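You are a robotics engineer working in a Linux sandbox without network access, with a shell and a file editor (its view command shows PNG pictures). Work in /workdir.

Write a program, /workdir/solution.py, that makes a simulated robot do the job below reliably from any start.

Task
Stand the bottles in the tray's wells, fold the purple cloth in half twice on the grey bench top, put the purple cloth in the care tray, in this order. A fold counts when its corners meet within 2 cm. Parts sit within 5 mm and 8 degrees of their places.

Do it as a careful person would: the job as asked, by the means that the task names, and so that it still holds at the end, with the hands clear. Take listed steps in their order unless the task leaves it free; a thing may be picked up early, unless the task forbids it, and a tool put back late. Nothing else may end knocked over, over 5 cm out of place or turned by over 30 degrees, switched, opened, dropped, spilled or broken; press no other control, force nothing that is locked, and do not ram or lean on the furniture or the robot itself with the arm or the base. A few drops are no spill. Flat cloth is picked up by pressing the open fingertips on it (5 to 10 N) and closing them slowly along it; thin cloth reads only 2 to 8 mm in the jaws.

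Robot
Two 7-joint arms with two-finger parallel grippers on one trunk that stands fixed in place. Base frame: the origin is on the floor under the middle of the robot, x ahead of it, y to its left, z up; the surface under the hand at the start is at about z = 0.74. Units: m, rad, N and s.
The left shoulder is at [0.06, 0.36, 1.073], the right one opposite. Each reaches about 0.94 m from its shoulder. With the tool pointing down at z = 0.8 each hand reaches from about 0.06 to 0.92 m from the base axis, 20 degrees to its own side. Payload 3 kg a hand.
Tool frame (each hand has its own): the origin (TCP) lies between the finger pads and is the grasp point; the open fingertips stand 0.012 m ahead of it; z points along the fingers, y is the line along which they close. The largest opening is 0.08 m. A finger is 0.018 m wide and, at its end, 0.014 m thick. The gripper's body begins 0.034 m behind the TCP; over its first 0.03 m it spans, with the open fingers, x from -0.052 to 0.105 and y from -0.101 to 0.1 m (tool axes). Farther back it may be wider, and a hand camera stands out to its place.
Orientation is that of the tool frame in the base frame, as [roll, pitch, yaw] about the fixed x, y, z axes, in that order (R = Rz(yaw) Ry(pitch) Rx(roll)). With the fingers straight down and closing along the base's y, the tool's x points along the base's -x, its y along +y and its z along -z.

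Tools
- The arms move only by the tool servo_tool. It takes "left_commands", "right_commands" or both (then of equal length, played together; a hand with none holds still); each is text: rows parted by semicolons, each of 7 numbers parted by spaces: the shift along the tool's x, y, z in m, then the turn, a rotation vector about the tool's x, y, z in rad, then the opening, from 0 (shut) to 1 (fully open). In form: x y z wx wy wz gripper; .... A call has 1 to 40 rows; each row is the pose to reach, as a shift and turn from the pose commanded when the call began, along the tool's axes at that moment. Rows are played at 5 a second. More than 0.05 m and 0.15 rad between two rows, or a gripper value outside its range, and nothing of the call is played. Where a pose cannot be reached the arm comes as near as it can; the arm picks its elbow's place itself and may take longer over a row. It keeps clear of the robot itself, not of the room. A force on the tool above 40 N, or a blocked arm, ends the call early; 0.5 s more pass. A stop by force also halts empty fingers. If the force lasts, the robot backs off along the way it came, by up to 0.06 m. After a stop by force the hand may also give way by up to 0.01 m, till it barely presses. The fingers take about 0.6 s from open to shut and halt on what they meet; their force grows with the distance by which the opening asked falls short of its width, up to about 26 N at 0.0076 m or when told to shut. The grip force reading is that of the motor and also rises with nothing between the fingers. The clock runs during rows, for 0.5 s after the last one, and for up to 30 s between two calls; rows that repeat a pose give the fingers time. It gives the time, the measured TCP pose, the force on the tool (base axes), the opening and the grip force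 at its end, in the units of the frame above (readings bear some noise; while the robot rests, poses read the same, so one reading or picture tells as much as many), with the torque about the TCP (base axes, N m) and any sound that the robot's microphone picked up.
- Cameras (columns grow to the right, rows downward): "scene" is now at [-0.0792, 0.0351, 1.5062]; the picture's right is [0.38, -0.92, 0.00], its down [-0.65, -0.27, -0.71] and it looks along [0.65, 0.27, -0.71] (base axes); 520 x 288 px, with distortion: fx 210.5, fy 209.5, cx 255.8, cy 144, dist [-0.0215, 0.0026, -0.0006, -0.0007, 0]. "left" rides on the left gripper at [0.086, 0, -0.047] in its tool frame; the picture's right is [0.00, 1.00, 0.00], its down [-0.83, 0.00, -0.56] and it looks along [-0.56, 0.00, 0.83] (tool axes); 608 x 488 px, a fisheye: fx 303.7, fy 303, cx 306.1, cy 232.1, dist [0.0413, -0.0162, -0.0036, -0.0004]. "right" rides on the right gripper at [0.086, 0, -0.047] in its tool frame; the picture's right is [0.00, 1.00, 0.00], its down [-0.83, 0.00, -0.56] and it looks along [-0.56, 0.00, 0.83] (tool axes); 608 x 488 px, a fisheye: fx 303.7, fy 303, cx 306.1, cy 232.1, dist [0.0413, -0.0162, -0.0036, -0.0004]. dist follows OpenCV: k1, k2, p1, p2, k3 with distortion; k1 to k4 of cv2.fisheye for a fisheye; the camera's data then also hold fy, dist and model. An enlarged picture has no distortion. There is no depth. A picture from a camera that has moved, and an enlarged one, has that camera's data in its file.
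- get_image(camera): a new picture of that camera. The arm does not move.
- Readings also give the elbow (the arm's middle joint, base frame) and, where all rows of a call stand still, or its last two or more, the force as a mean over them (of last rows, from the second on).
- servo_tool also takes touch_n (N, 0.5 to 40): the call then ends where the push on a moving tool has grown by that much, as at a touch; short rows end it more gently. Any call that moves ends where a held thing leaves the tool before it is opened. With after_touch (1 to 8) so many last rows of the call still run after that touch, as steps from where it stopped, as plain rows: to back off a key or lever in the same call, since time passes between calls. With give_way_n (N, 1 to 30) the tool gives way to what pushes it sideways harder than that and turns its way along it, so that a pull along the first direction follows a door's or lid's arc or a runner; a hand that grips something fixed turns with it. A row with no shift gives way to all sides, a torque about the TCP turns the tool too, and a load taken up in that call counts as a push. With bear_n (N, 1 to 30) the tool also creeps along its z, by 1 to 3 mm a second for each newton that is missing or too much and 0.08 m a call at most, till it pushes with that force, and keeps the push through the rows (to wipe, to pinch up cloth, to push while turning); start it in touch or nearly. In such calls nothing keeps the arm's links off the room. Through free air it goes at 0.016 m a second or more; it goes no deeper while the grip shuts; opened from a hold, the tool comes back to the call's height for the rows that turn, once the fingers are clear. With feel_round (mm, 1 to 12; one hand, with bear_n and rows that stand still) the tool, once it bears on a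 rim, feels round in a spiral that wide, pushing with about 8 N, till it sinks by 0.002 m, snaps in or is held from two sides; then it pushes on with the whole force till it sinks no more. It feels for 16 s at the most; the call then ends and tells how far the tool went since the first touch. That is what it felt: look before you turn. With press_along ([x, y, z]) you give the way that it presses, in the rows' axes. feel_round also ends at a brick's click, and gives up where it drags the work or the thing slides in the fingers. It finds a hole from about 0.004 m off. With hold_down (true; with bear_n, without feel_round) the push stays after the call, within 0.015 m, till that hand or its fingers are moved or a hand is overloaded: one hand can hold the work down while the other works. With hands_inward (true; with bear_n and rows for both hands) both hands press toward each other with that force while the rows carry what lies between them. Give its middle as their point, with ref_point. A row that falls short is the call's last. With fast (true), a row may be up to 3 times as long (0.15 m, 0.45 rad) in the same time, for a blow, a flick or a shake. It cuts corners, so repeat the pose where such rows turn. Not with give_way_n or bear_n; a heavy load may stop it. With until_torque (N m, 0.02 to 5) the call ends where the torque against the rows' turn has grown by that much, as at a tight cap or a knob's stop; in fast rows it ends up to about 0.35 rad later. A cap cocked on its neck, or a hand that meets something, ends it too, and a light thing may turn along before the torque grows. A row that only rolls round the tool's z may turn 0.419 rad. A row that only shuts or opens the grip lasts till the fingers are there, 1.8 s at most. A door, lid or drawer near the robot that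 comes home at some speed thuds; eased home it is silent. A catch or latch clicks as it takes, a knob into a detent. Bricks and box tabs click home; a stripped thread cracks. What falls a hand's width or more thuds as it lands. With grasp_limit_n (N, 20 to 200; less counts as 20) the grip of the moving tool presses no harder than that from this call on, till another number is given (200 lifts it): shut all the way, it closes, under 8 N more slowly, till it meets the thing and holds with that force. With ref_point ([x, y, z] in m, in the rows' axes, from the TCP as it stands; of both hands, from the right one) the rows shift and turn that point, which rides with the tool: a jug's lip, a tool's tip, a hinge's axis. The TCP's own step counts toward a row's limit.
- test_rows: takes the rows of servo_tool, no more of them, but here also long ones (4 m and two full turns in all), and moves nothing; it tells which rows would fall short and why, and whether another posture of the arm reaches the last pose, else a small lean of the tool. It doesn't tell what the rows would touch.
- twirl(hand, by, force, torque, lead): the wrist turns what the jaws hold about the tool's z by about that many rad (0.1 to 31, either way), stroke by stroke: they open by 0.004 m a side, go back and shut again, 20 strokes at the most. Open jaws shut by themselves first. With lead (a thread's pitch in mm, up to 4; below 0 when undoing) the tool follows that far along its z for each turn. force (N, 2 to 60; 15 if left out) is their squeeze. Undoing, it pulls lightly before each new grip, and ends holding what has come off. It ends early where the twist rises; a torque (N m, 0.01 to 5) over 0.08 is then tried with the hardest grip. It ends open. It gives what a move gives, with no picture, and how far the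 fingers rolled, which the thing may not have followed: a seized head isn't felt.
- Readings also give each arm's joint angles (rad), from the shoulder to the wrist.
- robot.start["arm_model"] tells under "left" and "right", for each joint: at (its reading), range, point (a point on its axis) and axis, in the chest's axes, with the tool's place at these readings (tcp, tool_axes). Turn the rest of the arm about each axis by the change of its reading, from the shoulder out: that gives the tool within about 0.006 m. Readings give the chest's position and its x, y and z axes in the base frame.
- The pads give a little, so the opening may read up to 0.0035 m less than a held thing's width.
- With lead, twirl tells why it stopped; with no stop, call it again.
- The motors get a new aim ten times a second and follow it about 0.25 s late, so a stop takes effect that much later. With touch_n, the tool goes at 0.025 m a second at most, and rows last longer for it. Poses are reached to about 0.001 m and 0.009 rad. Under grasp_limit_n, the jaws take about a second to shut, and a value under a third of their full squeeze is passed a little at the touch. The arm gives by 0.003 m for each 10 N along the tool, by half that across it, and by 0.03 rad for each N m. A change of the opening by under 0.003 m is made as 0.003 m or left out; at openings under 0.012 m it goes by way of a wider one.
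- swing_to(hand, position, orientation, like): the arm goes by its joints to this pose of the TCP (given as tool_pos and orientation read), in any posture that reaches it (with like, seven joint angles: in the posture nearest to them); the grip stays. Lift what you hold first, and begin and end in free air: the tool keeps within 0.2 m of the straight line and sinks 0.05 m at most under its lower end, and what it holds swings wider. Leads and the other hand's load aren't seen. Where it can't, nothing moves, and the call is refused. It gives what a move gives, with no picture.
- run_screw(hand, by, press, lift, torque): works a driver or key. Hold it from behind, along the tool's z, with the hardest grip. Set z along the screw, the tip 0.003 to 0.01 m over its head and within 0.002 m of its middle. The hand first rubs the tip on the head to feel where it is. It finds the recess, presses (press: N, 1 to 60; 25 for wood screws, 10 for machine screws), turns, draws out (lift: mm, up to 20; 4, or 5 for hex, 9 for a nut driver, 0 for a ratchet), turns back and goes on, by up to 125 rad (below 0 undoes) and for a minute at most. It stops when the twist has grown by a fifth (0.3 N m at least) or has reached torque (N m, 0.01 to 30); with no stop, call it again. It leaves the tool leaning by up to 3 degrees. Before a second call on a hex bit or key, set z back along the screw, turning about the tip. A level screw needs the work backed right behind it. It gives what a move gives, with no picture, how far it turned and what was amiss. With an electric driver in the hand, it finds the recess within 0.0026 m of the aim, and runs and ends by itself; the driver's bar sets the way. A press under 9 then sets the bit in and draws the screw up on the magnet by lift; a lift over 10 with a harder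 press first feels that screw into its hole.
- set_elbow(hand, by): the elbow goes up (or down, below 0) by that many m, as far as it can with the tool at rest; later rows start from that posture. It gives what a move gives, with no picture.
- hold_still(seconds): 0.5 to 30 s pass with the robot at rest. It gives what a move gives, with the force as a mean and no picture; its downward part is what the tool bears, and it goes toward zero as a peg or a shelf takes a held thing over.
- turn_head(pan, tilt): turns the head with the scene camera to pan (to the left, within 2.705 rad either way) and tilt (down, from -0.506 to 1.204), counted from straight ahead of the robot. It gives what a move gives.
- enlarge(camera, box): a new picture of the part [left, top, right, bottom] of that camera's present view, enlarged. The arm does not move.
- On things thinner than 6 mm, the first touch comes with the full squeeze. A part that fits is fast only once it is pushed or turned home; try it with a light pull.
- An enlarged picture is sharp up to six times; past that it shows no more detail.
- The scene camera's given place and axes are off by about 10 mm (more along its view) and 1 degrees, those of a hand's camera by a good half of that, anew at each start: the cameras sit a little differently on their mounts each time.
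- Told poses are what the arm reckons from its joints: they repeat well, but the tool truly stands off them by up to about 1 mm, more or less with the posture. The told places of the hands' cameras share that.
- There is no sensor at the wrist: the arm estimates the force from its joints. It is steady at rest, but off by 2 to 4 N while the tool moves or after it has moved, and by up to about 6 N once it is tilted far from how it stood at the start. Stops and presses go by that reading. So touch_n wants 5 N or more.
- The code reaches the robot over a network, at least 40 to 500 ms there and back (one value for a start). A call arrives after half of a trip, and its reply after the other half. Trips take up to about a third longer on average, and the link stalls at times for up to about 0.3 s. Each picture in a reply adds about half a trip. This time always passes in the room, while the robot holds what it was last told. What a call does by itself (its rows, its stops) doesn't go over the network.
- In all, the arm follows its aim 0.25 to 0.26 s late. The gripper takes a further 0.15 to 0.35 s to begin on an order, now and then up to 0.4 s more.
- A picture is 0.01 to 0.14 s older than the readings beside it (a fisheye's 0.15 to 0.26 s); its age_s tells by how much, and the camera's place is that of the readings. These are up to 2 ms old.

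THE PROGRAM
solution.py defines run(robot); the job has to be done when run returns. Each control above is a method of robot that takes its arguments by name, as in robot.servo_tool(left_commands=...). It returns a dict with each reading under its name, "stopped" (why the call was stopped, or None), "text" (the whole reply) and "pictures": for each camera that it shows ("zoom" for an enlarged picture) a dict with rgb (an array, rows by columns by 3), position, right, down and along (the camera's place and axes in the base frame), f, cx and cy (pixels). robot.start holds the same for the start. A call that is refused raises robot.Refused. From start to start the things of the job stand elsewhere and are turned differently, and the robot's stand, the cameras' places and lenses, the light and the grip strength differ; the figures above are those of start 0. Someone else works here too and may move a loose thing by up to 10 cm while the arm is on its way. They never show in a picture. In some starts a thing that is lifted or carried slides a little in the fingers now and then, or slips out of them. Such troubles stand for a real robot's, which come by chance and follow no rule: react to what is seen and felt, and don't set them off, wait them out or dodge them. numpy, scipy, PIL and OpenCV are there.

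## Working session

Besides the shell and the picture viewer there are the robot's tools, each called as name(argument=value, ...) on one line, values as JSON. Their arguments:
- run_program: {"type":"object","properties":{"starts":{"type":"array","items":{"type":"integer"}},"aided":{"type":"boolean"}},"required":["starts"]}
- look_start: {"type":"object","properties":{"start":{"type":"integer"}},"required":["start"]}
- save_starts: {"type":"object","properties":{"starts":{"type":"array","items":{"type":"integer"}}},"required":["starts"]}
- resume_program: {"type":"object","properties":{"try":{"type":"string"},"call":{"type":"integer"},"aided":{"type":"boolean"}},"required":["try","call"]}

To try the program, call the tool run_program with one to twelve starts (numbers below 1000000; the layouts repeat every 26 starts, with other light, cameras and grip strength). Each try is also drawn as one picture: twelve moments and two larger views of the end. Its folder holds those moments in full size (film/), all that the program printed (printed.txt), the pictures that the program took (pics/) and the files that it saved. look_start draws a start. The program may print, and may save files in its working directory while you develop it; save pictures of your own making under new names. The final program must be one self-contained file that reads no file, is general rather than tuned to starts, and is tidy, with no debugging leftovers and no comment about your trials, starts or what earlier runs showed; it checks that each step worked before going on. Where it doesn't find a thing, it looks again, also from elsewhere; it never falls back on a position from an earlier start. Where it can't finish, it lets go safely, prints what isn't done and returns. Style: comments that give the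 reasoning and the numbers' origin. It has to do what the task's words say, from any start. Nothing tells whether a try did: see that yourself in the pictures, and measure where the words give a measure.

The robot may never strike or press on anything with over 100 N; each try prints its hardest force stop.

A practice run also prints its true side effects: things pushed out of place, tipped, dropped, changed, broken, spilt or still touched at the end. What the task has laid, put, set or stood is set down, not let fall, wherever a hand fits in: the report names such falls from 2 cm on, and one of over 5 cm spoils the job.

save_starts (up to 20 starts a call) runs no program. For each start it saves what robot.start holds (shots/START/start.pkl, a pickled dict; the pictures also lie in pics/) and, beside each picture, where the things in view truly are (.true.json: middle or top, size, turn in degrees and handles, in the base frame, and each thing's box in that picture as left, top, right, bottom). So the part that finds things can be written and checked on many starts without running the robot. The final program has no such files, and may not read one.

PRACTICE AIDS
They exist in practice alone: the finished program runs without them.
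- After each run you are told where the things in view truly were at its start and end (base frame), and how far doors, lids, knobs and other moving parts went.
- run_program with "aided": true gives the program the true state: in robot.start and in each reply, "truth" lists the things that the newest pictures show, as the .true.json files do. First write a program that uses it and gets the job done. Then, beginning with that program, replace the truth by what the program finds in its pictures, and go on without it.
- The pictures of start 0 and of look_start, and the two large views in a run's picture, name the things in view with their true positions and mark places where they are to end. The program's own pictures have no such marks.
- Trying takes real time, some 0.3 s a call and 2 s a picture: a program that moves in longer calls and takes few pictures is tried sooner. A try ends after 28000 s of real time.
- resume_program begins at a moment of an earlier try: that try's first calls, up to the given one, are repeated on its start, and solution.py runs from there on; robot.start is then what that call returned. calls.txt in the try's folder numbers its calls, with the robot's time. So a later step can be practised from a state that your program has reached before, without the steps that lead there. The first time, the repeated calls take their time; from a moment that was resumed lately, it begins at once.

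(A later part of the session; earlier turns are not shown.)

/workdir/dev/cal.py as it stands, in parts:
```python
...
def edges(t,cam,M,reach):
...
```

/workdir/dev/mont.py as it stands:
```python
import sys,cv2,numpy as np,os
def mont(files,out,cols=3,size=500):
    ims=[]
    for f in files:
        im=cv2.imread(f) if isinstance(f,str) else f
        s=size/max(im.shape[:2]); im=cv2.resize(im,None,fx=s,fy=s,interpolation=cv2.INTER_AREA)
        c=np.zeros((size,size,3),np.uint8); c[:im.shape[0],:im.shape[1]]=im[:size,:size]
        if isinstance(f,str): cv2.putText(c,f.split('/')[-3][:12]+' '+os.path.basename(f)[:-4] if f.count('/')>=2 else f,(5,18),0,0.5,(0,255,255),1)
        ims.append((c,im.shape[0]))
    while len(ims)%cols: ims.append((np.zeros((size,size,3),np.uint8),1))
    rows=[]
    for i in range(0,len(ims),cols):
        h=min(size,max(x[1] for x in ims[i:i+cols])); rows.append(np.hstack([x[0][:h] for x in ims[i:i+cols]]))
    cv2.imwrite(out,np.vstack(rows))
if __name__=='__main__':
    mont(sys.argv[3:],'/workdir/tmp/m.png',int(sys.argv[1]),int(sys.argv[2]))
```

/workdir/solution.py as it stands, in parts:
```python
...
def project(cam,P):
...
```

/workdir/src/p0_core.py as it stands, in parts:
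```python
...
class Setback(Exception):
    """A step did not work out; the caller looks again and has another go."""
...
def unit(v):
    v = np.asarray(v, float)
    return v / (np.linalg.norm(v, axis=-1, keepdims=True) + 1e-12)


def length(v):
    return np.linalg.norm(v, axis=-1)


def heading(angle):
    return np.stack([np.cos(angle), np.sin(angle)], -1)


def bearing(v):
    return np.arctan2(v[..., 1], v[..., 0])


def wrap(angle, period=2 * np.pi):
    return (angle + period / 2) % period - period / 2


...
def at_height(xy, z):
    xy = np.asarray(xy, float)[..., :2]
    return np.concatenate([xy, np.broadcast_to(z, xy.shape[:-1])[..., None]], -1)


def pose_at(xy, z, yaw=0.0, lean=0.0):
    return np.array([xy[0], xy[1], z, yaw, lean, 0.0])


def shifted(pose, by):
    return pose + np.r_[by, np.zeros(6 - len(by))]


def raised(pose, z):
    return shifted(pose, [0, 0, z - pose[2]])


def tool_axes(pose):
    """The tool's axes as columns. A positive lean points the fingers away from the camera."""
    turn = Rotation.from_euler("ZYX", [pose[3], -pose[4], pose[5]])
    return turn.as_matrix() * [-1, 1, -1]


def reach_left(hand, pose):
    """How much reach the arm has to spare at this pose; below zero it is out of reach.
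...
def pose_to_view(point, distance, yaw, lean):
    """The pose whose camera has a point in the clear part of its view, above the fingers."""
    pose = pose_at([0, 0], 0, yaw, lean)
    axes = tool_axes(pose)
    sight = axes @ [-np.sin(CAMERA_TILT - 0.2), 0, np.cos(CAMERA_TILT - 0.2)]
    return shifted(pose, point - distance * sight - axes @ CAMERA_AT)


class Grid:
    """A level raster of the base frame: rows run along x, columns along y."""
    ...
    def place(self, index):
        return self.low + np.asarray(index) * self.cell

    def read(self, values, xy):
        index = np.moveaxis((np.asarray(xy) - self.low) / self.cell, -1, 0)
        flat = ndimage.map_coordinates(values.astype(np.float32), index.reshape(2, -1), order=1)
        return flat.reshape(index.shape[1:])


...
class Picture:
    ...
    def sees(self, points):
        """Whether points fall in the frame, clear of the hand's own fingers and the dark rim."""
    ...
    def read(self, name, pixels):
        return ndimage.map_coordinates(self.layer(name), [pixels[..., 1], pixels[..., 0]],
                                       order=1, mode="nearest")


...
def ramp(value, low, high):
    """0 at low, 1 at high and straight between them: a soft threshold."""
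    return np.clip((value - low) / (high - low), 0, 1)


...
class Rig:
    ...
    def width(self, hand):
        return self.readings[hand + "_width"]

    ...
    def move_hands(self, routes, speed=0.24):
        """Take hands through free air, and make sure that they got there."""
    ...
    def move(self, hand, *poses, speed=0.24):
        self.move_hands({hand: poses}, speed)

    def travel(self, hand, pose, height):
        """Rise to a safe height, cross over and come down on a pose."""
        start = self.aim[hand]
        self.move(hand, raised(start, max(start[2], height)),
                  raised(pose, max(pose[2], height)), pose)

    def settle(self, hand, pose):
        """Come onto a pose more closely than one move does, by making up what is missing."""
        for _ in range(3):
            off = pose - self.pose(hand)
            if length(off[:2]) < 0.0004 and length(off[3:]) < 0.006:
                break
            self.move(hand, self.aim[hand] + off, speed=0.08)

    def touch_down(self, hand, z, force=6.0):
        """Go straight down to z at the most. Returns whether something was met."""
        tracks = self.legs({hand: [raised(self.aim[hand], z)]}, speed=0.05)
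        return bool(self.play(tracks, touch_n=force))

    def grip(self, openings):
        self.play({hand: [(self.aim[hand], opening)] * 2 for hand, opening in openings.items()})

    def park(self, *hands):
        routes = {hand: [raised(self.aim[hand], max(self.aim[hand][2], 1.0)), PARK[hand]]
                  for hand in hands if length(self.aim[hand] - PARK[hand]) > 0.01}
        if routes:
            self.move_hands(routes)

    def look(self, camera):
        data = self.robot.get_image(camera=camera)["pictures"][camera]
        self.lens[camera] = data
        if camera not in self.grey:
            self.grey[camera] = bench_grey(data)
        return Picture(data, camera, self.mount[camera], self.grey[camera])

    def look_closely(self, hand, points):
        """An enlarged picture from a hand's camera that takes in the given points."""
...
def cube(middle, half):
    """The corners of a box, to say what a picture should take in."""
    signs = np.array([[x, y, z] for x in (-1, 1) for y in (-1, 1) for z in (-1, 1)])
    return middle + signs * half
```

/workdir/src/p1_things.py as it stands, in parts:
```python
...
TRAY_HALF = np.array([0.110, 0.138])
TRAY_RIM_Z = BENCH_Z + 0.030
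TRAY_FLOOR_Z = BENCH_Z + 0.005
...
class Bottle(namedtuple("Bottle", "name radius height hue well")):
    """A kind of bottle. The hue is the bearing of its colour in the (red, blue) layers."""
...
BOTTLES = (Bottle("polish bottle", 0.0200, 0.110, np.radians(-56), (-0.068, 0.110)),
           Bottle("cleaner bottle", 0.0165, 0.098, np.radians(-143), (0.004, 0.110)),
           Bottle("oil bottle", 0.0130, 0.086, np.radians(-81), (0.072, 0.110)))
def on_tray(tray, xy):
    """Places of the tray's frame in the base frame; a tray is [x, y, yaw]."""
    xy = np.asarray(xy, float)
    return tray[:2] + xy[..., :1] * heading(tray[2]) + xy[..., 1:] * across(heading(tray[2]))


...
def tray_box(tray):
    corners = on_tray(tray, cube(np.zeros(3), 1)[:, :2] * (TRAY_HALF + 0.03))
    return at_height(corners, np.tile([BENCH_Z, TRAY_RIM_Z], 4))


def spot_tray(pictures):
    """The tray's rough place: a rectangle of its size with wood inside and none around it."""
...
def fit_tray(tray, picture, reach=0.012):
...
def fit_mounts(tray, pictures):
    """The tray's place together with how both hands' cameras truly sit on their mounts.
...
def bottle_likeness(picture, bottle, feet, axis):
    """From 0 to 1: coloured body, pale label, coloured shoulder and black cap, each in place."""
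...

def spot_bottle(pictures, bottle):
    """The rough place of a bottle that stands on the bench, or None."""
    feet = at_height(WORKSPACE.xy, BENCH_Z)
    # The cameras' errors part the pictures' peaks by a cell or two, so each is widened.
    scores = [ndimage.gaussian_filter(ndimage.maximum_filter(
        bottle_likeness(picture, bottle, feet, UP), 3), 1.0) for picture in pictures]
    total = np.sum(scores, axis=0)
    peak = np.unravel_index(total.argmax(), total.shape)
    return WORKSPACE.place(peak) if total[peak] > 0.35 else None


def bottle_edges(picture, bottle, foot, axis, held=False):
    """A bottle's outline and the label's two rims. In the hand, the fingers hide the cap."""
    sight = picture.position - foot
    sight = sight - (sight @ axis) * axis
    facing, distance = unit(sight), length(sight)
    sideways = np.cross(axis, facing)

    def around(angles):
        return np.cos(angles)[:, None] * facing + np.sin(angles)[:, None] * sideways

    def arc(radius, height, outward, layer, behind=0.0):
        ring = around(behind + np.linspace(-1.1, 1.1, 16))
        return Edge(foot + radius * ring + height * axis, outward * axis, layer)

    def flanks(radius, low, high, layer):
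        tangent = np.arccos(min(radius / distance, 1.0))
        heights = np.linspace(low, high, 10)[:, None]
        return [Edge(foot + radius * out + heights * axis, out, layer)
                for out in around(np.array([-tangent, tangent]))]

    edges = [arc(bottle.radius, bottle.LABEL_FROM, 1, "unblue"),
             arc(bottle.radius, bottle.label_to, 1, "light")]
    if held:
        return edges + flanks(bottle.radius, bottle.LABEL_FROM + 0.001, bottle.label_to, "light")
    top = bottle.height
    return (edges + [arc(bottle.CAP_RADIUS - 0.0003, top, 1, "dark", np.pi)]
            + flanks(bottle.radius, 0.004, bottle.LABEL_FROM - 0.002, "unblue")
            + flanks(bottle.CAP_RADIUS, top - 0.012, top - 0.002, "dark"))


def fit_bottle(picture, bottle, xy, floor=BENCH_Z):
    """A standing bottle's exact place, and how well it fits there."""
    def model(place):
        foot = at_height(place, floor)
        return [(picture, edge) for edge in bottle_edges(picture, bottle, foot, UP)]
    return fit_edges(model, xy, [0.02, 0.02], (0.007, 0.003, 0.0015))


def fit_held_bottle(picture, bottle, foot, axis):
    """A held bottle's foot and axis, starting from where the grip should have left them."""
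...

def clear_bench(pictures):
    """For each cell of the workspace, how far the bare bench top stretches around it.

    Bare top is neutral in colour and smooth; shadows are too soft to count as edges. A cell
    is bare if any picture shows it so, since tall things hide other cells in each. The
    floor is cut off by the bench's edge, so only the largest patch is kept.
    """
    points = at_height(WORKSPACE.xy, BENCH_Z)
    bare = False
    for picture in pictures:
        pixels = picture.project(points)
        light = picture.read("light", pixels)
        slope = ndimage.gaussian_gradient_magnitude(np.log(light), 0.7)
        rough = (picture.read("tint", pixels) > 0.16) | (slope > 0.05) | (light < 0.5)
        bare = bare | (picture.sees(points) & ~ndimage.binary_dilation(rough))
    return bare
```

```bash
cd /workdir/src; python3 - <<'E'
s=open('p1_things.py').read()
a=s.index("def spot_bottle"); b=s.index("def bottle_edges")
s=s[:a]+'''def spot_bottle(pictures, bottle):
    """The rough place of a bottle that stands on the bench or in a well, or None."""
    feet = at_height(WORKSPACE.xy, BENCH_Z)
    # The cameras' errors part the pictures' peaks by a cell or two, so each is widened.
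    scores = np.array([ndimage.gaussian_filter(ndimage.maximum_filter(
        bottle_likeness(picture, bottle, feet, UP), 3), 1.0) for picture in pictures])
    total = (scores**2).sum(0)
    peak = np.unravel_index(total.argmax(), total.shape)
    # Leads, wood and print score up to 0.35, a bottle seen from the side close to 1.
    return WORKSPACE.place(peak) if scores.max(0)[peak] > 0.45 else None


'''+s[b:]
a=s.index("def clear_bench")
s=s[:a]+'''def purple(picture, pixels):
    """From 0 to 1. The cloth's blue reads 0.3 to 0.7; blue leads and print lack its red."""
    return (ramp(picture.read("blue", pixels), 0.08, 0.24)
            * ramp(picture.read("red", pixels), -0.08, 0.0))


def largest_patch(mask):
    labels, count = ndimage.label(mask)
    return labels == 1 + np.bincount(labels.ravel())[1:].argmax() if count else mask


def cloth_cells(pictures):
    """The cells of the workspace that most pictures show purple."""
    points = at_height(WORKSPACE.xy, BENCH_Z + 0.01)
    votes = sum(picture.sees(points) * (purple(picture, picture.project(points)) - 0.45)
                for picture in pictures)
    return largest_patch(ndimage.binary_opening(votes > 0, iterations=2))


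def bare_cells(pictures):
    """The cells of the workspace that are bare bench top, or lie under the cloth.

    Bare top is neutral in colour and smooth; shadows are too soft to count as edges. A cell
    is bare if any picture shows it so, since tall things hide other cells in each. The
    floor is cut off by the bench's edge, so only the largest patch is kept.
    """
    points = at_height(WORKSPACE.xy, BENCH_Z)
    bare = False
    for picture in pictures:
        pixels = picture.project(points)
        light = picture.read("light", pixels)
        slope = ndimage.gaussian_gradient_magnitude(np.log(light), 0.7)
        rough = (picture.read("tint", pixels) > 0.16) | (slope > 0.05) | (light < 0.5)
        cloth = ndimage.binary_dilation(purple(picture, pixels) > 0.5, iterations=5)
        bare = bare | (picture.sees(points) & (cloth | ~ndimage.binary_dilation(rough)))
    return largest_patch(bare)


'''
open('p1_things.py','w').write(s)
E
cat > p2_bench.py <<'E'
# ------------------------------------------------------------------------------ looking round

# At this height the fingertips pass over the tallest bottle with 5 cm to spare.
CRUISE_Z = 0.92

# Poses from which the two cameras see all of the workspace, each set from another side.
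OVERVIEWS = ({"left": [0.38, 0.36, 1.12, -0.2, 0.05, 0], "right": [0.38, -0.16, 1.12, 0.2, 0.05, 0]},
             {"left": [0.62, 0.34, 1.12, -1.2, 0.00, 0], "right": [0.55, -0.22, 1.12, 1.0, 0.00, 0]},
             {"left": [0.55, 0.20, 1.15, 0.4, -0.3, 0], "right": [0.55, -0.30, 1.15, 0.0, -0.3, 0]})


def within_reach(hand, pose):
    """The pose, drawn toward the shoulder as far as it takes."""
    inward = unit(SHOULDER[hand][:2] - pose[:2])
    for _ in range(40):
        if reach_left(hand, pose) > 0:
            break
        pose = shifted(pose, 0.01 * inward)
    return pose


def hand_clearance(pose, opening, points):
    """The gap between a hand and the nearest of some points.

    The hand is three boxes in the tool's axes: fingers, body with camera, and wrist.
    """
    spread = opening / 2 + 0.028
    boxes = np.array([[[-0.012, -spread, -0.034], [0.012, spread, FINGERTIP]],
                      [[-0.052, -0.101, -0.120], [0.105, 0.101, -0.034]],
                      [[-0.070, -0.070, -0.300], [0.070, 0.070, -0.120]]])
    local = ((points - pose[:3]) @ tool_axes(pose))[:, None]
    outside = np.maximum(boxes[:, 0] - local, local - boxes[:, 1])
    gaps = np.where(outside.max(-1) > 0, length(np.maximum(outside, 0)), outside.max(-1))
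    return gaps.min(initial=1.0)


class Bench:
    """What was last seen on the bench, and the ways of looking at it anew."""

    def __init__(self, rig):
        self.rig = rig
        self.tray = None
        self.bottles = {}           # where each stands, be it on the bench or in its well
        self.cloth = self.bare = None

    def overview(self, turn=0):
        poses = OVERVIEWS[turn % len(OVERVIEWS)]
        self.rig.move_hands({hand: [raised(self.rig.aim[hand], max(self.rig.aim[hand][2], 1.0)),
                                    np.array(poses[hand], float)] for hand in HANDS})
        pictures = [self.rig.look(hand) for hand in HANDS]
        self.cloth, self.bare = cloth_cells(pictures), bare_cells(pictures)
        return pictures

    def search(self, spot):
        """Look over the bench, from further sides if need be, till spot(pictures) finds a thing."""
        pictures = []
        for turn in range(len(OVERVIEWS)):
            pictures += self.overview(turn)
            found = spot(pictures)
            if found is not None:
                return found
        return None

    def calibrate(self):
        """Find the tray, and use it to learn how the hands' cameras sit on their mounts."""
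        rig = self.rig
        tray = self.search(spot_tray)
        if tray is None:
            raise Setback("the tray is nowhere to be seen")
        middle = at_height(tray, TRAY_RIM_Z)
        # Turning the hand shows a camera's offset, shifting it sideways shows its twist.
        views = {"left": [(0, -0.35, 0), (0.9, 0, 0), (0, 0.15, 0.15), (-1.5, -0.1, 0), (0, 0.1, -0.2)],
                 "right": [(0.2, 0.1, -0.3), (0.5, 0.1, -0.1), (1.9, 0.1, 0)]}
        pictures = []
        for hand, other in (HANDS, HANDS[::-1]):
            rig.park(other)
            for yaw, lean, aside in views[hand]:
                pose = pose_to_view(middle + [0, aside, 0], 0.33, yaw, lean)
                rig.move(hand, within_reach(hand, pose))
                pictures.append(rig.look_closely(hand, tray_box(tray)))
        tray, mounts, share = fit_mounts(tray, pictures)
        if share < 0.55:
            raise Setback("the tray did not look the same from all sides")
        self.tray = tray
        rig.mount.update(mounts)

    def check_tray(self):
        """Refit the tray from where the left hand is. False if it isn't about where it was."""
        picture = self.rig.look_closely("left", tray_box(self.tray))
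        tray, share = fit_tray(self.tray, picture)
        if share > 0.5:
            self.tray = tray
        return share > 0.5

    def find_tray(self):
        """Look for the tray all over, in case it has been moved."""
        def spot(pictures):
            rough = spot_tray(pictures)
            if rough is None:
                return None
            rough[2] = self.tray[2] + wrap(rough[2] - self.tray[2], np.pi)
            self.tray = rough
            view = pose_to_view(at_height(rough, TRAY_RIM_Z), 0.33, 0.0, -0.3)
            self.rig.move("left", within_reach("left", view))
            return self.check_tray() or None
        if self.search(spot) is None:
            raise Setback("the tray is nowhere to be seen")

    def obstacles(self, but=None, cloth=True):
        """Points on the tops of what stands about."""
        ring = heading(np.arange(8) * np.pi / 4)
        tray = Grid(-TRAY_HALF, TRAY_HALF + 0.001, 0.011).xy.reshape(-1, 2)
        points = [at_height(on_tray(self.tray, tray), TRAY_RIM_Z)]
        if cloth:
            # A heap of this cloth stands up to 7 cm high.
            points.append(at_height(WORKSPACE.xy[::2, ::2][self.cloth[::2, ::2]], BENCH_Z + 0.07))
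        for bottle, xy in self.bottles.items():
            if bottle != but:
                points += [at_height(xy + bottle.CAP_RADIUS * ring, TRAY_FLOOR_Z + bottle.height)]
                points += [at_height(xy + bottle.radius * ring, TRAY_FLOOR_Z + share * bottle.shoulder)
                           for share in (0.5, 0.75, 1.0)]
        return np.concatenate(points)


E
cat > p3_bottles.py <<'E'
# ------------------------------------------------------------------------------ the bottle step

CAP_OPENING = 0.044         # 12 mm to spare on either side of a cap
STANDOFF = 0.07             # from this far back the camera sees a whole bottle


def backed_off(pose, by):
    return shifted(pose, -by * tool_axes(pose)[:, 2])


def best_yaw(hand, point, lean, obstacles):
    """The pose at a point with this lean that is in reach and clearest, or None."""
    ahead = bearing(point - SHOULDER[hand])
    choices = []
    for turn in SIDE[hand] * np.arange(-3.2, 1.5, 0.2):
        pose = pose_at(point, point[2], ahead + turn, lean)
        if min(reach_left(hand, p) for p in (pose, backed_off(pose, STANDOFF), raised(pose, 0.98))) > 0:
            gap = min(hand_clearance(p, CAP_OPENING, obstacles)
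                      for p in (pose, backed_off(pose, STANDOFF / 2)))
            if gap > 0.002:
                choices.append((min(gap, 0.015) - 0.002 * abs(wrap(pose[3])), tuple(pose)))
    return np.array(max(choices)[1]) if choices else None


def plan_carry(bench, hand, bottle, start, goal, floor):
    """Poses to take a bottle by its cap and to set it down, as upright as reach allows.

    A bottle is round, so the hand may turn on the way; only its lean has to stay.
    """
    obstacles = bench.obstacles(but=bottle)
    for lean in (0.0, 0.25, 0.45, -0.45, 0.65, -0.65, 0.85, -0.85, -1.05):
        take = best_yaw(hand, at_height(start, BENCH_Z + bottle.grip_height), lean, obstacles)
        if take is not None:
            put = best_yaw(hand, at_height(goal, floor + bottle.grip_height), lean, obstacles)
            if put is not None:
                return take, put
    return None


def relay_place(bench, bottle):
    """A clear spot that both hands reach, for bottles that are too far for the left hand."""
    room = ndimage.distance_transform_edt(bench.bare & ~bench.cloth) * WORKSPACE.cell
    room = np.minimum(room, 0.06)
    for other, xy in bench.bottles.items():
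        if other != bottle:
            room = np.minimum(room, length(WORKSPACE.xy - xy) - 0.04)
    farthest = np.max([length(WORKSPACE.xy - SHOULDER[hand][:2]) for hand in HANDS], axis=0)
    score = room - np.maximum(farthest - 0.74, 0) - 0.02 * length(WORKSPACE.xy - bench.bottles[bottle])
    return WORKSPACE.place(np.unravel_index(score.argmax(), score.shape))


def carrying_height(bench, bottle, start, goal):
    """The height for a bottle's foot on its way: low, so that it can't fall far."""
    obstacles = bench.obstacles(but=bottle)
    way = goal[:2] - start[:2]
    along = np.clip((obstacles[:, :2] - start[:2]) @ way / (way @ way + 1e-9), 0, 1)
    aside = length(obstacles[:, :2] - start[:2] - along[:, None] * way)
    return obstacles[aside < bottle.radius + 0.025, 2].max(initial=BENCH_Z + 0.01) + 0.015


def bottle_box(bottle, xy):
    return cube(at_height(xy, BENCH_Z + bottle.height / 2), [0.035, 0.035, bottle.height / 2 + 0.01])


def holds_cap(rig, hand):
    return abs(rig.width(hand) - 2 * Bottle.CAP_RADIUS + 0.0015) < 0.004


def take_bottle(rig, hand, bottle, pose):
    """Come close, look again in case the bottle was moved meanwhile, and grip its cap."""
    rig.opening[hand] = CAP_OPENING
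    rig.travel(hand, backed_off(pose, STANDOFF), CRUISE_Z)
    for _ in range(3):
        picture = rig.look_closely(hand, bottle_box(bottle, pose[:2]))
        xy, share = fit_bottle(picture, bottle, pose[:2])
        if share < 0.5:
            raise Setback(f"the {bottle.name} is not where it was seen")
        miss, pose = length(xy - pose[:2]), np.r_[xy, pose[2:]]
        if miss < 0.004:
            break
        rig.move(hand, backed_off(pose, STANDOFF))
    rig.move(hand, pose, speed=0.15)
    rig.settle(hand, pose)
    rig.grip({hand: 0.0})
    if not holds_cap(rig, hand):
        raise Setback(f"the fingers missed the cap of the {bottle.name}")


def let_go_of_bottle(rig, hand):
    rig.grip({hand: CAP_OPENING})
    rig.move(hand, backed_off(rig.aim[hand], STANDOFF), speed=0.15)


def held_bottle(rig, hand, bottle):
    """The held bottle's foot and axis, by a close look."""
    pose = rig.pose(hand)
    foot = pose[:3] - bottle.grip_height * UP
    picture = rig.look_closely(hand, cube(foot + 0.04 * UP, [0.03, 0.03, 0.04]))
    seen_foot, axis, share = fit_held_bottle(picture, bottle, foot, UP)
    return (seen_foot, axis) if share > 0.4 else (foot, UP)


def carry_bottle(bench, hand, bottle, put, least=0.0):
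    rig = bench.rig
    z = max(carrying_height(bench, bottle, rig.aim[hand], put), least) + bottle.grip_height
    rig.move(hand, raised(rig.aim[hand], z), raised(put, z), speed=0.2)
    if not holds_cap(rig, hand):
        raise Setback(f"the {bottle.name} slipped out of the fingers")


def set_on_bench(bench, hand, bottle, put):
    rig = bench.rig
    carry_bottle(bench, hand, bottle, put)
    rig.move(hand, shifted(put, [0, 0, 0.012]))
    rig.touch_down(hand, put[2] - 0.003)
    let_go_of_bottle(rig, hand)
    bench.bottles[bottle] = put[:2]


def set_in_well(bench, bottle, put):
    """Line the held bottle up with its well by sight, and lower it till it stands."""
    rig = bench.rig
    carry_bottle(bench, "left", bottle, put, least=TRAY_RIM_Z + 0.05)
    hover = rig.aim["left"][2]
    for _ in range(4):
        if not bench.check_tray():
            raise Setback("the tray is not where it was seen")
        foot, axis = held_bottle(rig, "left", bottle)
        well = on_tray(bench.tray, bottle.well)
        over = shifted(rig.pose("left"), at_height(well, TRAY_RIM_Z + 0.005) - foot)
        rig.move("left", raised(over, hover), over, speed=0.15)
        rig.settle("left", over)
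        rig.touch_down("left", over[2] - 0.034)
        # The well is 25 mm deep; a bottle on its rim has come down by 5 only.
        if over[2] - rig.pose("left")[2] > 0.024:
            let_go_of_bottle(rig, "left")
            bench.bottles[bottle] = well
            return
        rig.move("left", raised(over, hover), speed=0.15)
    raise Setback(f"the {bottle.name} would not go into its well")


def stand_bottle(bench, bottle):
    """One stage of a bottle's way: into its well, or to where the left hand can get it."""
    rig = bench.rig

    def spot(pictures):
        found = {kind: spot_bottle(pictures, kind) for kind in BOTTLES}
        bench.bottles.update({kind: xy for kind, xy in found.items() if xy is not None})
        return found[bottle]

    start = bench.search(spot)
    if start is None:
        raise Setback(f"the {bottle.name} is nowhere to be seen")
    plan = plan_carry(bench, "left", bottle, start, on_tray(bench.tray, bottle.well), TRAY_FLOOR_Z)
    if plan is not None and abs(plan[0][4]) < 0.3:
        rig.park("right")
        take_bottle(rig, "left", bottle, plan[0])
        set_in_well(bench, bottle, plan[1])
        return True
    relay = relay_place(bench, bottle)
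    plans = {hand: plan_carry(bench, hand, bottle, start, relay, BENCH_Z) for hand in HANDS}
    able = [hand for hand in HANDS if plans[hand] is not None]
    if not able:
        raise Setback(f"no hand can get at the {bottle.name}")
    hand = min(able, key=lambda hand: abs(plans[hand][0][4]))
    rig.park(*(other for other in HANDS if other != hand))
    take_bottle(rig, hand, bottle, plans[hand][0])
    set_on_bench(bench, hand, bottle, plans[hand][1])
    return False


E
cat > ../dev/hooks.py <<'E'

# ---- development hooks
import functools, pickle, time
np.set_printoptions(suppress=True, linewidth=200, precision=4)
TRUTH = {}
def log(*a):
    with open('log.txt', 'a') as f: print(*a, file=f)
class Spy:
    def __init__(s, r):
        s.r = r; s.start = r.start; s.Refused = r.Refused; s.n = 0; s.see(r.start)
    def see(s, o):
        for t in o.get('truth') or []: TRUTH[t['name']] = t
    def __getattr__(s, name):
        def call(**kw):
            o = getattr(s.r, name)(**kw); s.n += 1; s.see(o)
            if name == 'servo_tool':
                for h in HANDS:
                    if h + '_commands' in kw:
                        log(f"  #{s.n} t={o['clock']:.1f} {h[0]} p={o[h+'_tool_pos']} F={o[h+'_force']} w={o[h+'_width']}", {k: v for k, v in kw.items() if 'commands' not in k} or '', (o['stopped'] or '')[:90], [f'{k}: {v}' for k, v in o.items() if 'sound' in k or 'heard' in k] or '')
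            elif name in ('get_image', 'enlarge'): log(f"  #{s.n} {name} {kw['camera']}")
            return o
        return call
def _short(v):
    if isinstance(v, Bottle): return v.name[:3]
    if isinstance(v, np.ndarray): return str(v) if v.size < 14 else f'array{v.shape}'
    if isinstance(v, (tuple, list)): return '(' + ', '.join(_short(x) for x in v[:6]) + ')'
    if isinstance(v, dict): return '{' + ', '.join(f'{_short(k)}: {_short(x)}' for k, x in v.items()) + '}'
    if isinstance(v, (float, np.floating)): return '%.4f' % v
    if isinstance(v, (str, int, bool, type(None), np.bool_)): return str(v)
    return type(v).__name__
def watch(*names):
    for n in names:
        if n not in globals(): continue
        def mk(f, n=n):
            @functools.wraps(f)
            def g(*a, **k):
                o = f(*a, **k); log(n, _short([x for x in a if not isinstance(x, (Picture, Rig, Bench, list))]), '->', _short(o)); return o
            return g
        globals()[n] = mk(globals()[n])
watch('spot_tray', 'fit_tray', 'fit_mounts', 'fit_bottle', 'fit_held_bottle', 'plan_carry', 'relay_place')
E
cat > ../dev/e4.py <<'E'
def run(robot):
    rig=Rig(Spy(robot)); bench=Bench(rig)
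    bench.calibrate()
    for b in BOTTLES:
        for k in range(3):
            try:
                if stand_bottle(bench,b): break
            except Setback as e:
                print(b.name,e); log('SETBACK',e); return
    rig.park(*HANDS)
    pics=bench.overview()
    cv2.imwrite('bare.png',np.stack([bench.cloth,bench.bare,bench.bare],-1).astype(np.uint8)*255)
    for b in BOTTLES:
        if b.name in TRUTH: print(b.name,np.round((TRUTH[b.name]['centre'][:2]-on_tray(bench.tray,b.well))*1000,1),TRUTH[b.name]['foot_top_z'],TRUTH[b.name]['tilt'])
E
cat > ../dev/mk.sh <<'E'
#!/bin/bash
cd /workdir; cat src/p[0-8]*.py dev/hooks.py "${@/#/dev/}" > solution.py; python3 -c "import ast;ast.parse(open('solution.py').read())"; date
E
chmod +x ../dev/mk.sh; ../dev/mk.sh e4.py
```

```text
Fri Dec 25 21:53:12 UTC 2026
```

run_program(starts=[2,4,17], aided=true)

```text
start 2: the program ran to its end; ended at 132 s after 78 calls; force stops 0; side effects: none; picture: runs/007_start2/film.png
truly, at the start (base frame, m): care tray middle [0.577, 0.421, 0.755], turned -127.0 degrees; polish bottle middle [0.745, 0.028, 0.795], turned 178.0 degrees; cleaner bottle middle [0.469, 0.166, 0.789], turned -61.0 degrees; oil bottle middle [0.515, -0.054, 0.783], turned 144.0 degrees; purple cloth middle [0.554, 0.091, 0.754], its own corners [[0.443, 0.091, 0.741], [0.485, 0.016, 0.741], [0.594, 0.081, 0.743], [0.6, 0.169, 0.741]], 27% lying open; grey bench top top [0.649, -0.467, 0.74], turned -90.0 degrees; tray top [0.555, 0.438, 0.745], turned -127.0 degrees; red plug middle [0.431, -0.225, 0.746], turned -90.0 degrees; red lead middle [0.531, -0.245, 0.743]; red plug middle [0.431, -0.265, 0.746], turned -90.0 degrees; yellow plug middle [0.431, -0.31, 0.746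], turned -90.0 degrees; yellow lead middle [0.53, -0.33, 0.743]; yellow plug middle [0.431, -0.35, 0.746], turned -90.0 degrees; tape tray middle [0.17, 0.624, 0.757], turned 0.0 degrees
truly, at the end (base frame, m): care tray middle [0.577, 0.421, 0.755], turned -127.0 degrees; polish bottle middle [0.707, 0.409, 0.8], turned -175.0 degrees; cleaner bottle middle [0.663, 0.351, 0.794], turned -25.0 degrees; oil bottle middle [0.514, -0.058, 0.784], turned 138.0 degrees; purple cloth middle [0.554, 0.091, 0.754], its own corners [[0.443, 0.091, 0.741], [0.485, 0.016, 0.741], [0.594, 0.081, 0.743], [0.6, 0.169, 0.741]], 27% lying open; tray top [0.555, 0.438, 0.745], turned -127.0 degrees; red plug middle [0.431, -0.225, 0.746], turned -90.0 degrees; red lead middle [0.531, -0.245, 0.743]; red plug middle [0.431, -0.265, 0.746], turned -90.0 degrees; yellow plug middle [0.431, -0.31, 0.746], turned -90.0 degrees; yellow lead middle [0.53, -0.33, 0.743]; orange plug middle [0.43, -0.46, 0.746], turned -180.0 degrees; yellow plug middle [0.431, -0.35, 0.746], turned -90.0 degrees; orange plug middle [0.39, -0.46, 0.746], turned -180.0 degrees; orange lead middle [0.41, -0.56, 0.743]; modular synthesizer middle [0.57, -0.535, 0.772], turned -90.0 degrees
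oil bottle stopped in row 4 (left hand): the held thing left the tool; the commanded pose is now the measured one

start 4: the program ran to its end; ended at 142 s after 87 calls; force stops 0; side effects: none; picture: runs/007_start4/film.png
truly, at the start (base frame, m): care tray middle [0.582, 0.48, 0.755], turned 46.0 degrees; polish bottle middle [0.729, -0.015, 0.795], turned -20.0 degrees; cleaner bottle middle [0.568, -0.065, 0.789], turned -22.0 degrees; oil bottle middle [0.543, 0.0, 0.783], turned -48.0 degrees; purple cloth middle [0.604, 0.191, 0.754], its own corners [[0.493, 0.191, 0.741], [0.535, 0.116, 0.741], [0.644, 0.181, 0.743], [0.65, 0.269, 0.741]], 27% lying open; grey bench top top [0.699, -0.367, 0.74], turned -90.0 degrees; tray top [0.602, 0.461, 0.745], turned 46.0 degrees; red plug middle [0.481, -0.125, 0.746], turned -90.0 degrees; red lead middle [0.581, -0.145, 0.743]; red plug middle [0.481, -0.165, 0.746], turned -90.0 degrees; yellow plug middle [0.481, -0.21, 0.746], turned -90.0 degrees; yellow lead middle [0.58, -0.23, 0.743]; yellow plug middle [0.481, -0.25, 0.746], turned -90.0 degrees; orange plug middle [0.48, -0.36, 0.746], turned -180.0 degrees; orange plug middle [0.44, -0.36, 0.746], turned -180.0 degrees
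truly, at the end (base frame, m): care tray middle [0.582, 0.48, 0.755], turned 46.0 degrees; polish bottle middle [0.456, 0.508, 0.8], turned -27.0 degrees; cleaner bottle middle [0.506, 0.559, 0.794], turned -3.0 degrees; oil bottle middle [0.552, 0.608, 0.788], turned -7.0 degrees; purple cloth middle [0.604, 0.191, 0.754], its own corners [[0.493, 0.191, 0.741], [0.535, 0.116, 0.741], [0.644, 0.181, 0.743], [0.65, 0.269, 0.741]], 27% lying open; tray top [0.602, 0.461, 0.745], turned 46.0 degrees; red plug middle [0.481, -0.165, 0.746], turned -90.0 degrees; red plug middle [0.481, -0.125, 0.746], turned -90.0 degrees; yellow plug middle [0.481, -0.21, 0.746], turned -90.0 degrees; yellow plug middle [0.481, -0.25, 0.746], turned -90.0 degrees; orange plug middle [0.44, -0.36, 0.746], turned -180.0 degrees; red lead middle [0.581, -0.145, 0.743]; yellow lead middle [0.58, -0.23, 0.743]; orange plug middle [0.48, -0.36, 0.746], turned -180.0 degrees
polish bottle [ 0.2 -0. ] [0.745, 0.855] 0
cleaner bottle [-0.  -0.6] [0.745, 0.843] 0
oil bottle [-1.4 -0.4] [0.745, 0.831] 0

start 17: the program crashed; ended at 36 s after 21 calls; force stops 0; side effects: none; picture: runs/007_start17/film.png
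truly, at the start (base frame, m): care tray middle [0.727, 0.613, 0.755], turned -170.0 degrees; polish bottle middle [0.892, -0.002, 0.795], turned 171.0 degrees; cleaner bottle middle [0.777, -0.142, 0.789], turned 41.0 degrees; oil bottle middle [0.68, -0.038, 0.783], turned -117.0 degrees; purple cloth middle [0.688, 0.253, 0.757], its own corners [[0.594, 0.249, 0.754], [0.626, 0.174, 0.741], [0.744, 0.265, 0.741], [0.651, 0.346, 0.741]], 23% lying open; tray top [0.722, 0.64, 0.745], turned -170.0 degrees; orange lead middle [0.56, -0.46, 0.743]; blue plug middle [0.581, -0.62, 0.746], turned -90.0 degrees; blue plug middle [0.581, -0.66, 0.746], turned -90.0 degrees; orange plug middle [0.54, -0.361, 0.746], turned 180.0 degrees; green plug middle [0.581, -0.705, 0.746], turned -90.0 degrees; orange plug middle [0.58, -0.361, 0.746], turned -180.0 degrees; green plug middle [0.581, -0.745, 0.746], turned -90.0 degrees; blue lead middle [0.68, -0.64, 0.743]; modular synthesizer middle [0.72, -0.435, 0.772], turned -90.0 degrees; teal block middle [0.535, -0.83, 0.77], turned -90.0 degrees
truly, at the end (base frame, m): care tray middle [0.727, 0.613, 0.755], turned -170.0 degrees; polish bottle middle [0.892, -0.002, 0.795], turned 171.0 degrees; cleaner bottle middle [0.777, -0.142, 0.789], turned 41.0 degrees; oil bottle middle [0.68, -0.038, 0.783], turned -117.0 degrees; purple cloth middle [0.688, 0.253, 0.757], its own corners [[0.594, 0.249, 0.754], [0.626, 0.174, 0.741], [0.744, 0.265, 0.741], [0.651, 0.346, 0.741]], 23% lying open; tray top [0.722, 0.64, 0.745], turned -170.0 degrees
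Traceback (most recent call last):
  File "solution.py", line 999, in run
    bench.calibrate()
    ~~~~~~~~~~~~~~~^^
  File "solution.py", line 743, in calibrate
    raise Setback("the tray did not look the same from all sides")
<run_path>.Setback: the tray did not look the same from all sides
```

```bash
cd /workdir; wc -l src/*; cut -c1-220 runs/007_start2/log.txt | tail -52;  cut -c1-220 runs/007_start17/log.txt | tail -3; python3 dev/mont.py 4 400 runs/007_start17/pics/*zoom.png
```

```text
  389 src/p0_core.py
  271 src/p1_things.py
  124 src/p2_bench.py
  172 src/p3_bottles.py
  956 total
  #38 t=68.2 l p=[0.743, 0.0277, 0.8426] F=[-0.4, 0.2, 1.1] w=0.044   
  #39 t=69.2 l p=[0.7434, 0.0288, 0.8428] F=[-0.9, -0.9, 0.7] w=0.044   
  #40 t=70.7 l p=[0.7434, 0.0287, 0.8429] F=[-0.7, -1.1, 0.9] w=0.0196   
  #41 t=74.8 l p=[0.7045, 0.4085, 0.9228] F=[0.0, -0.6, -0.1] w=0.0196   
  #42 enlarge left
fit_tray ([0.5758 0.4206 4.0659]) -> ([0.5756 0.4206 4.0681], 0.7551)
  #43 enlarge left
fit_held_bottle (pol, [0.7045 0.4085 0.8198], [0. 0. 1.]) -> ([0.7043 0.4078 0.8211], [-0.0112  0.0016  0.9999], 0.8846)
  #44 t=77.3 l p=[0.7041, 0.4091, 0.8765] F=[0.6, 1.2, -0.3] w=0.0196   
  #45 t=78.5 l p=[0.7056, 0.4097, 0.8769] F=[0.1, 0.4, -1.2] w=0.0196   
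  #46 t=79.5 l p=[0.704, 0.4103, 0.8767] F=[1.0, 0.7, -1.1] w=0.0196   
  #47 t=80.6 l p=[0.7047, 0.4093, 0.8762] F=[1.0, 1.3, -1.6] w=0.0196   
  #48 t=82.8 l p=[0.7054, 0.4095, 0.8481] F=[-0.9, 0.5, -0.7] w=0.0196 {'touch_n': 6.0} stopped in row 5 (left hand): the force on the tool changed by as much as was asked; the c 
  #49 t=84.3 l p=[0.7054, 0.4095, 0.848] F=[-1.4, 0.5, -0.3] w=0.0445   
  #50 t=86.0 l p=[0.7046, 0.4089, 0.9173] F=[-0.1, 0.7, -1.0] w=0.0445   
  #51 t=89.5 l p=[0.3792, 0.3598, 1.1189] F=[0.4, 0.6, -0.2] w=0.0445   
  #51 t=89.5 r p=[0.3798, -0.1599, 1.1196] F=[-0.8, 0.7, 0.9] w=0.0801   
  #52 get_image left
  #53 get_image right
plan_carry (left, cle, [0.468 0.164], [0.6612 0.3513], 0.7450) -> ([ 0.468   0.164   0.831  -0.6478  0.      0.    ], [ 0.6612  0.3513  0.836  -0.0144  0.      0.    ])
  #54 t=93.4 r p=[0.4195, -0.4503, 1.0998] F=[0.1, -0.5, 1.7] w=0.0801   
  #55 t=96.2 l p=[0.4673, 0.1636, 0.9008] F=[-0.1, 1.1, 1.3] w=0.0445   
  #56 enlarge left
fit_bottle (cle, [0.468 0.164]) -> ([0.4681 0.1666], 0.6932)
  #57 t=98.3 l p=[0.4678, 0.1663, 0.8312] F=[-0.9, 0.9, 0.3] w=0.0445   
  #58 t=99.3 l p=[0.4683, 0.1662, 0.8308] F=[-0.5, 0.1, -1.2] w=0.0445   
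  #59 t=100.4 l p=[0.4676, 0.1672, 0.8308] F=[0.3, -0.8, -1.4] w=0.0445   
  #60 t=101.5 l p=[0.4683, 0.1661, 0.8306] F=[0.5, 0.5, -0.4] w=0.0445   
  #61 t=103.0 l p=[0.4683, 0.1661, 0.8307] F=[0.3, 0.4, -0.5] w=0.0194   
  #62 t=106.3 l p=[0.6609, 0.3516, 0.9158] F=[-1.2, -0.1, -0.7] w=0.0194   
  #63 enlarge left
fit_tray ([0.5756 0.4206 4.0681]) -> ([0.5755 0.4201 4.0648], 0.6476)
  #64 enlarge left
fit_held_bottle (cle, [0.6609 0.3516 0.8248], [0. 0. 1.]) -> ([0.6597 0.351  0.8266], [-0.0166 -0.0019  0.9999], 0.8077)
  #65 t=108.6 l p=[0.6612, 0.351, 0.8641] F=[-0.1, -0.1, 0.9] w=0.0194   
  #66 t=109.7 l p=[0.6622, 0.3512, 0.864] F=[-0.6, -0.3, 0.5] w=0.0194   
  #67 t=112.0 l p=[0.6628, 0.3509, 0.8357] F=[-1.0, 0.5, 0.8] w=0.0194 {'touch_n': 6.0} stopped in row 5 (left hand): the force on the tool changed by as much as was asked; the c 
  #68 t=113.4 l p=[0.6628, 0.3509, 0.8357] F=[-1.0, 0.3, 0.7] w=0.0444   
  #69 t=115.1 l p=[0.6625, 0.3513, 0.9052] F=[-0.9, 1.0, -1.6] w=0.0444   
  #70 t=118.6 l p=[0.3793, 0.3608, 1.1197] F=[0.1, 0.0, -1.9] w=0.0444   
  #70 t=118.6 r p=[0.3792, -0.1598, 1.1201] F=[1.1, 0.4, 0.7] w=0.0801   
  #71 get_image left
  #72 get_image right
plan_carry (left, oil, [ 0.516 -0.056], [0.6198 0.2964], 0.7450) -> ([ 0.516  -0.056   0.819   0.0604  0.      0.    ], [0.6198 0.2964 0.824  0.0868 0.     0.    ])
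  #73 t=122.5 r p=[0.4192, -0.4502, 1.0995] F=[2.4, -0.8, 1.2] w=0.0801   
  #74 t=126.5 l p=[0.5159, -0.0561, 0.8895] F=[-0.7, 0.4, -0.4] w=0.0444   
  #75 enlarge left
fit_bottle (oil, [ 0.516 -0.056]) -> ([ 0.5138 -0.0533], 0.7727)
  #76 t=128.5 l p=[0.5135, -0.0532, 0.8196] F=[-0.6, -0.1, 0.4] w=0.0444   
  #77 t=130.0 l p=[0.5136, -0.0532, 0.8191] F=[0.1, -0.3, 0.1] w=0.019   
  #78 t=131.4 l p=[0.5157, -0.0447, 0.904] F=[-1.1, -0.1, -0.5] w=0.0  stopped in row 4 (left hand): the held thing left the tool; the commanded pose is now the  
SETBACK stopped in row 4 (left hand): the held thing left the tool; the commanded pose is now the measured one
  #20 t=35.7 r p=[0.5125, 0.2743, 1.0222] F=[0.6, 0.0, -1.1] w=0.08   
  #21 enlarge right
fit_mounts ([0.716  0.656  1.7279]) -> ([0.6953 0.6346 4.8884], {left: [ 0.0005 -0.0018  0.0031  0.0002 -0.0102  0.0009], right: [-0.0071 -0.0267 -0.0201 -0.0202 -0.0171  0.0237]}, 0.2375)
```

View /workdir/tmp/m.png

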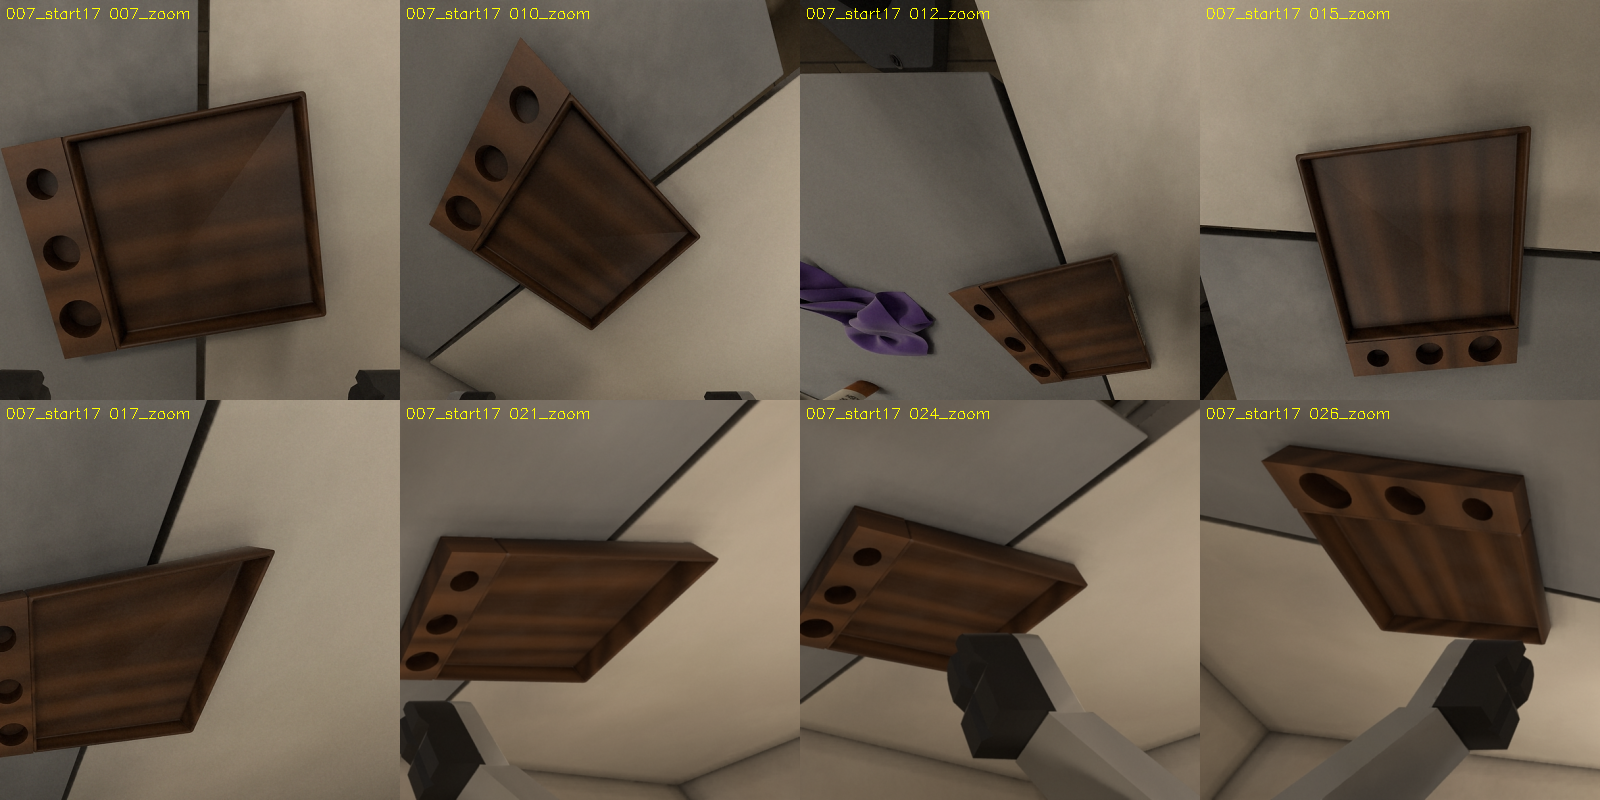

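```bash
cd /workdir/src; python3 - <<'E'
s=open('p2_bench.py').read()
a=s.index("    def calibrate(self):"); b=s.index("    def check_tray")
s=s[:a]+'''    def over_tray(self):
        """Find the tray anywhere on the bench, and look straight down on it."""
        def spot(pictures):
            tray = spot_tray(pictures)
            if tray is None:
                return None
            view = pose_to_view(at_height(tray, TRAY_RIM_Z), 0.35, 0.0, -0.35)
            self.rig.move("left", within_reach("left", view))
            return spot_tray([self.rig.look("left")])

        tray = self.search(spot)
        if tray is None:
            raise Setback("the tray is nowhere to be seen")
        return tray

    def calibrate(self):
        """Find the tray, and use it to learn how the hands' cameras sit on their mounts."""
        rig = self.rig
        tray = self.over_tray()
        pictures = [rig.look_closely("left", tray_box(tray))]
        # Turning the hand shows a camera's offset, shifting it sideways shows its twist.
        views = {"left": [(0.9, 0, 0), (0, 0.15, 0.15), (-1.5, -0.1, 0), (0, 0.1, -0.2)],
                 "right": [(0.2, 0.1, -0.3), (0.5, 0.2, -0.1), (1.9, 0.2, 0)]}
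        for hand, other in (HANDS, HANDS[::-1]):
            rig.park(other)
            for yaw, lean, aside in views[hand]:
                pose = pose_to_view(at_height(tray, TRAY_RIM_Z) + [0, aside, 0], 0.35, yaw, lean)
                rig.move(hand, within_reach(hand, pose))
                pictures.append(rig.look_closely(hand, tray_box(tray)))
        tray, mounts, share = fit_mounts(tray, pictures)
        if share < 0.55:
            raise Setback("the tray did not look the same from all sides")
        self.tray = tray
        rig.mount.update(mounts)

'''+s[b:]
a=s.index("    def find_tray(self):"); b=s.index("    def obstacles")
s=s[:a]+'''    def find_tray(self):
        """Look for the tray all over, as it may have been moved."""
        tray = self.over_tray()
        tray[2] = self.tray[2] + wrap(tray[2] - self.tray[2], np.pi)
        self.tray = tray
        if not self.check_tray():
            raise Setback("the tray can't be made out")

'''+s[b:]
open('p2_bench.py','w').write(s)
E
cat > ../dev/e4.py <<'E'
def run(robot):
    rig=Rig(Spy(robot)); bench=Bench(rig)
    bench.calibrate()
    for b in BOTTLES:
        for k in range(5):
            try:
                if stand_bottle(bench,b): break
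            except Setback as e:
                print(b.name,e); log('SETBACK',e)
                rig.grip({h:CAP_OPENING for h in HANDS})
    pics=bench.overview()
    cv2.imwrite('bare.png',np.stack([bench.cloth,bench.bare,bench.bare],-1).astype(np.uint8)*255)
    print('state',{h:np.round(rig.mount[h],4).tolist() for h in HANDS},np.round(bench.tray,4).tolist(),rig.robot.n)
    pickle.dump((rig.mount,bench.tray,rig.grey),open('state.pkl','wb'))
E
../dev/mk.sh e4.py
```

```text
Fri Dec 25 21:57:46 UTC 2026
```

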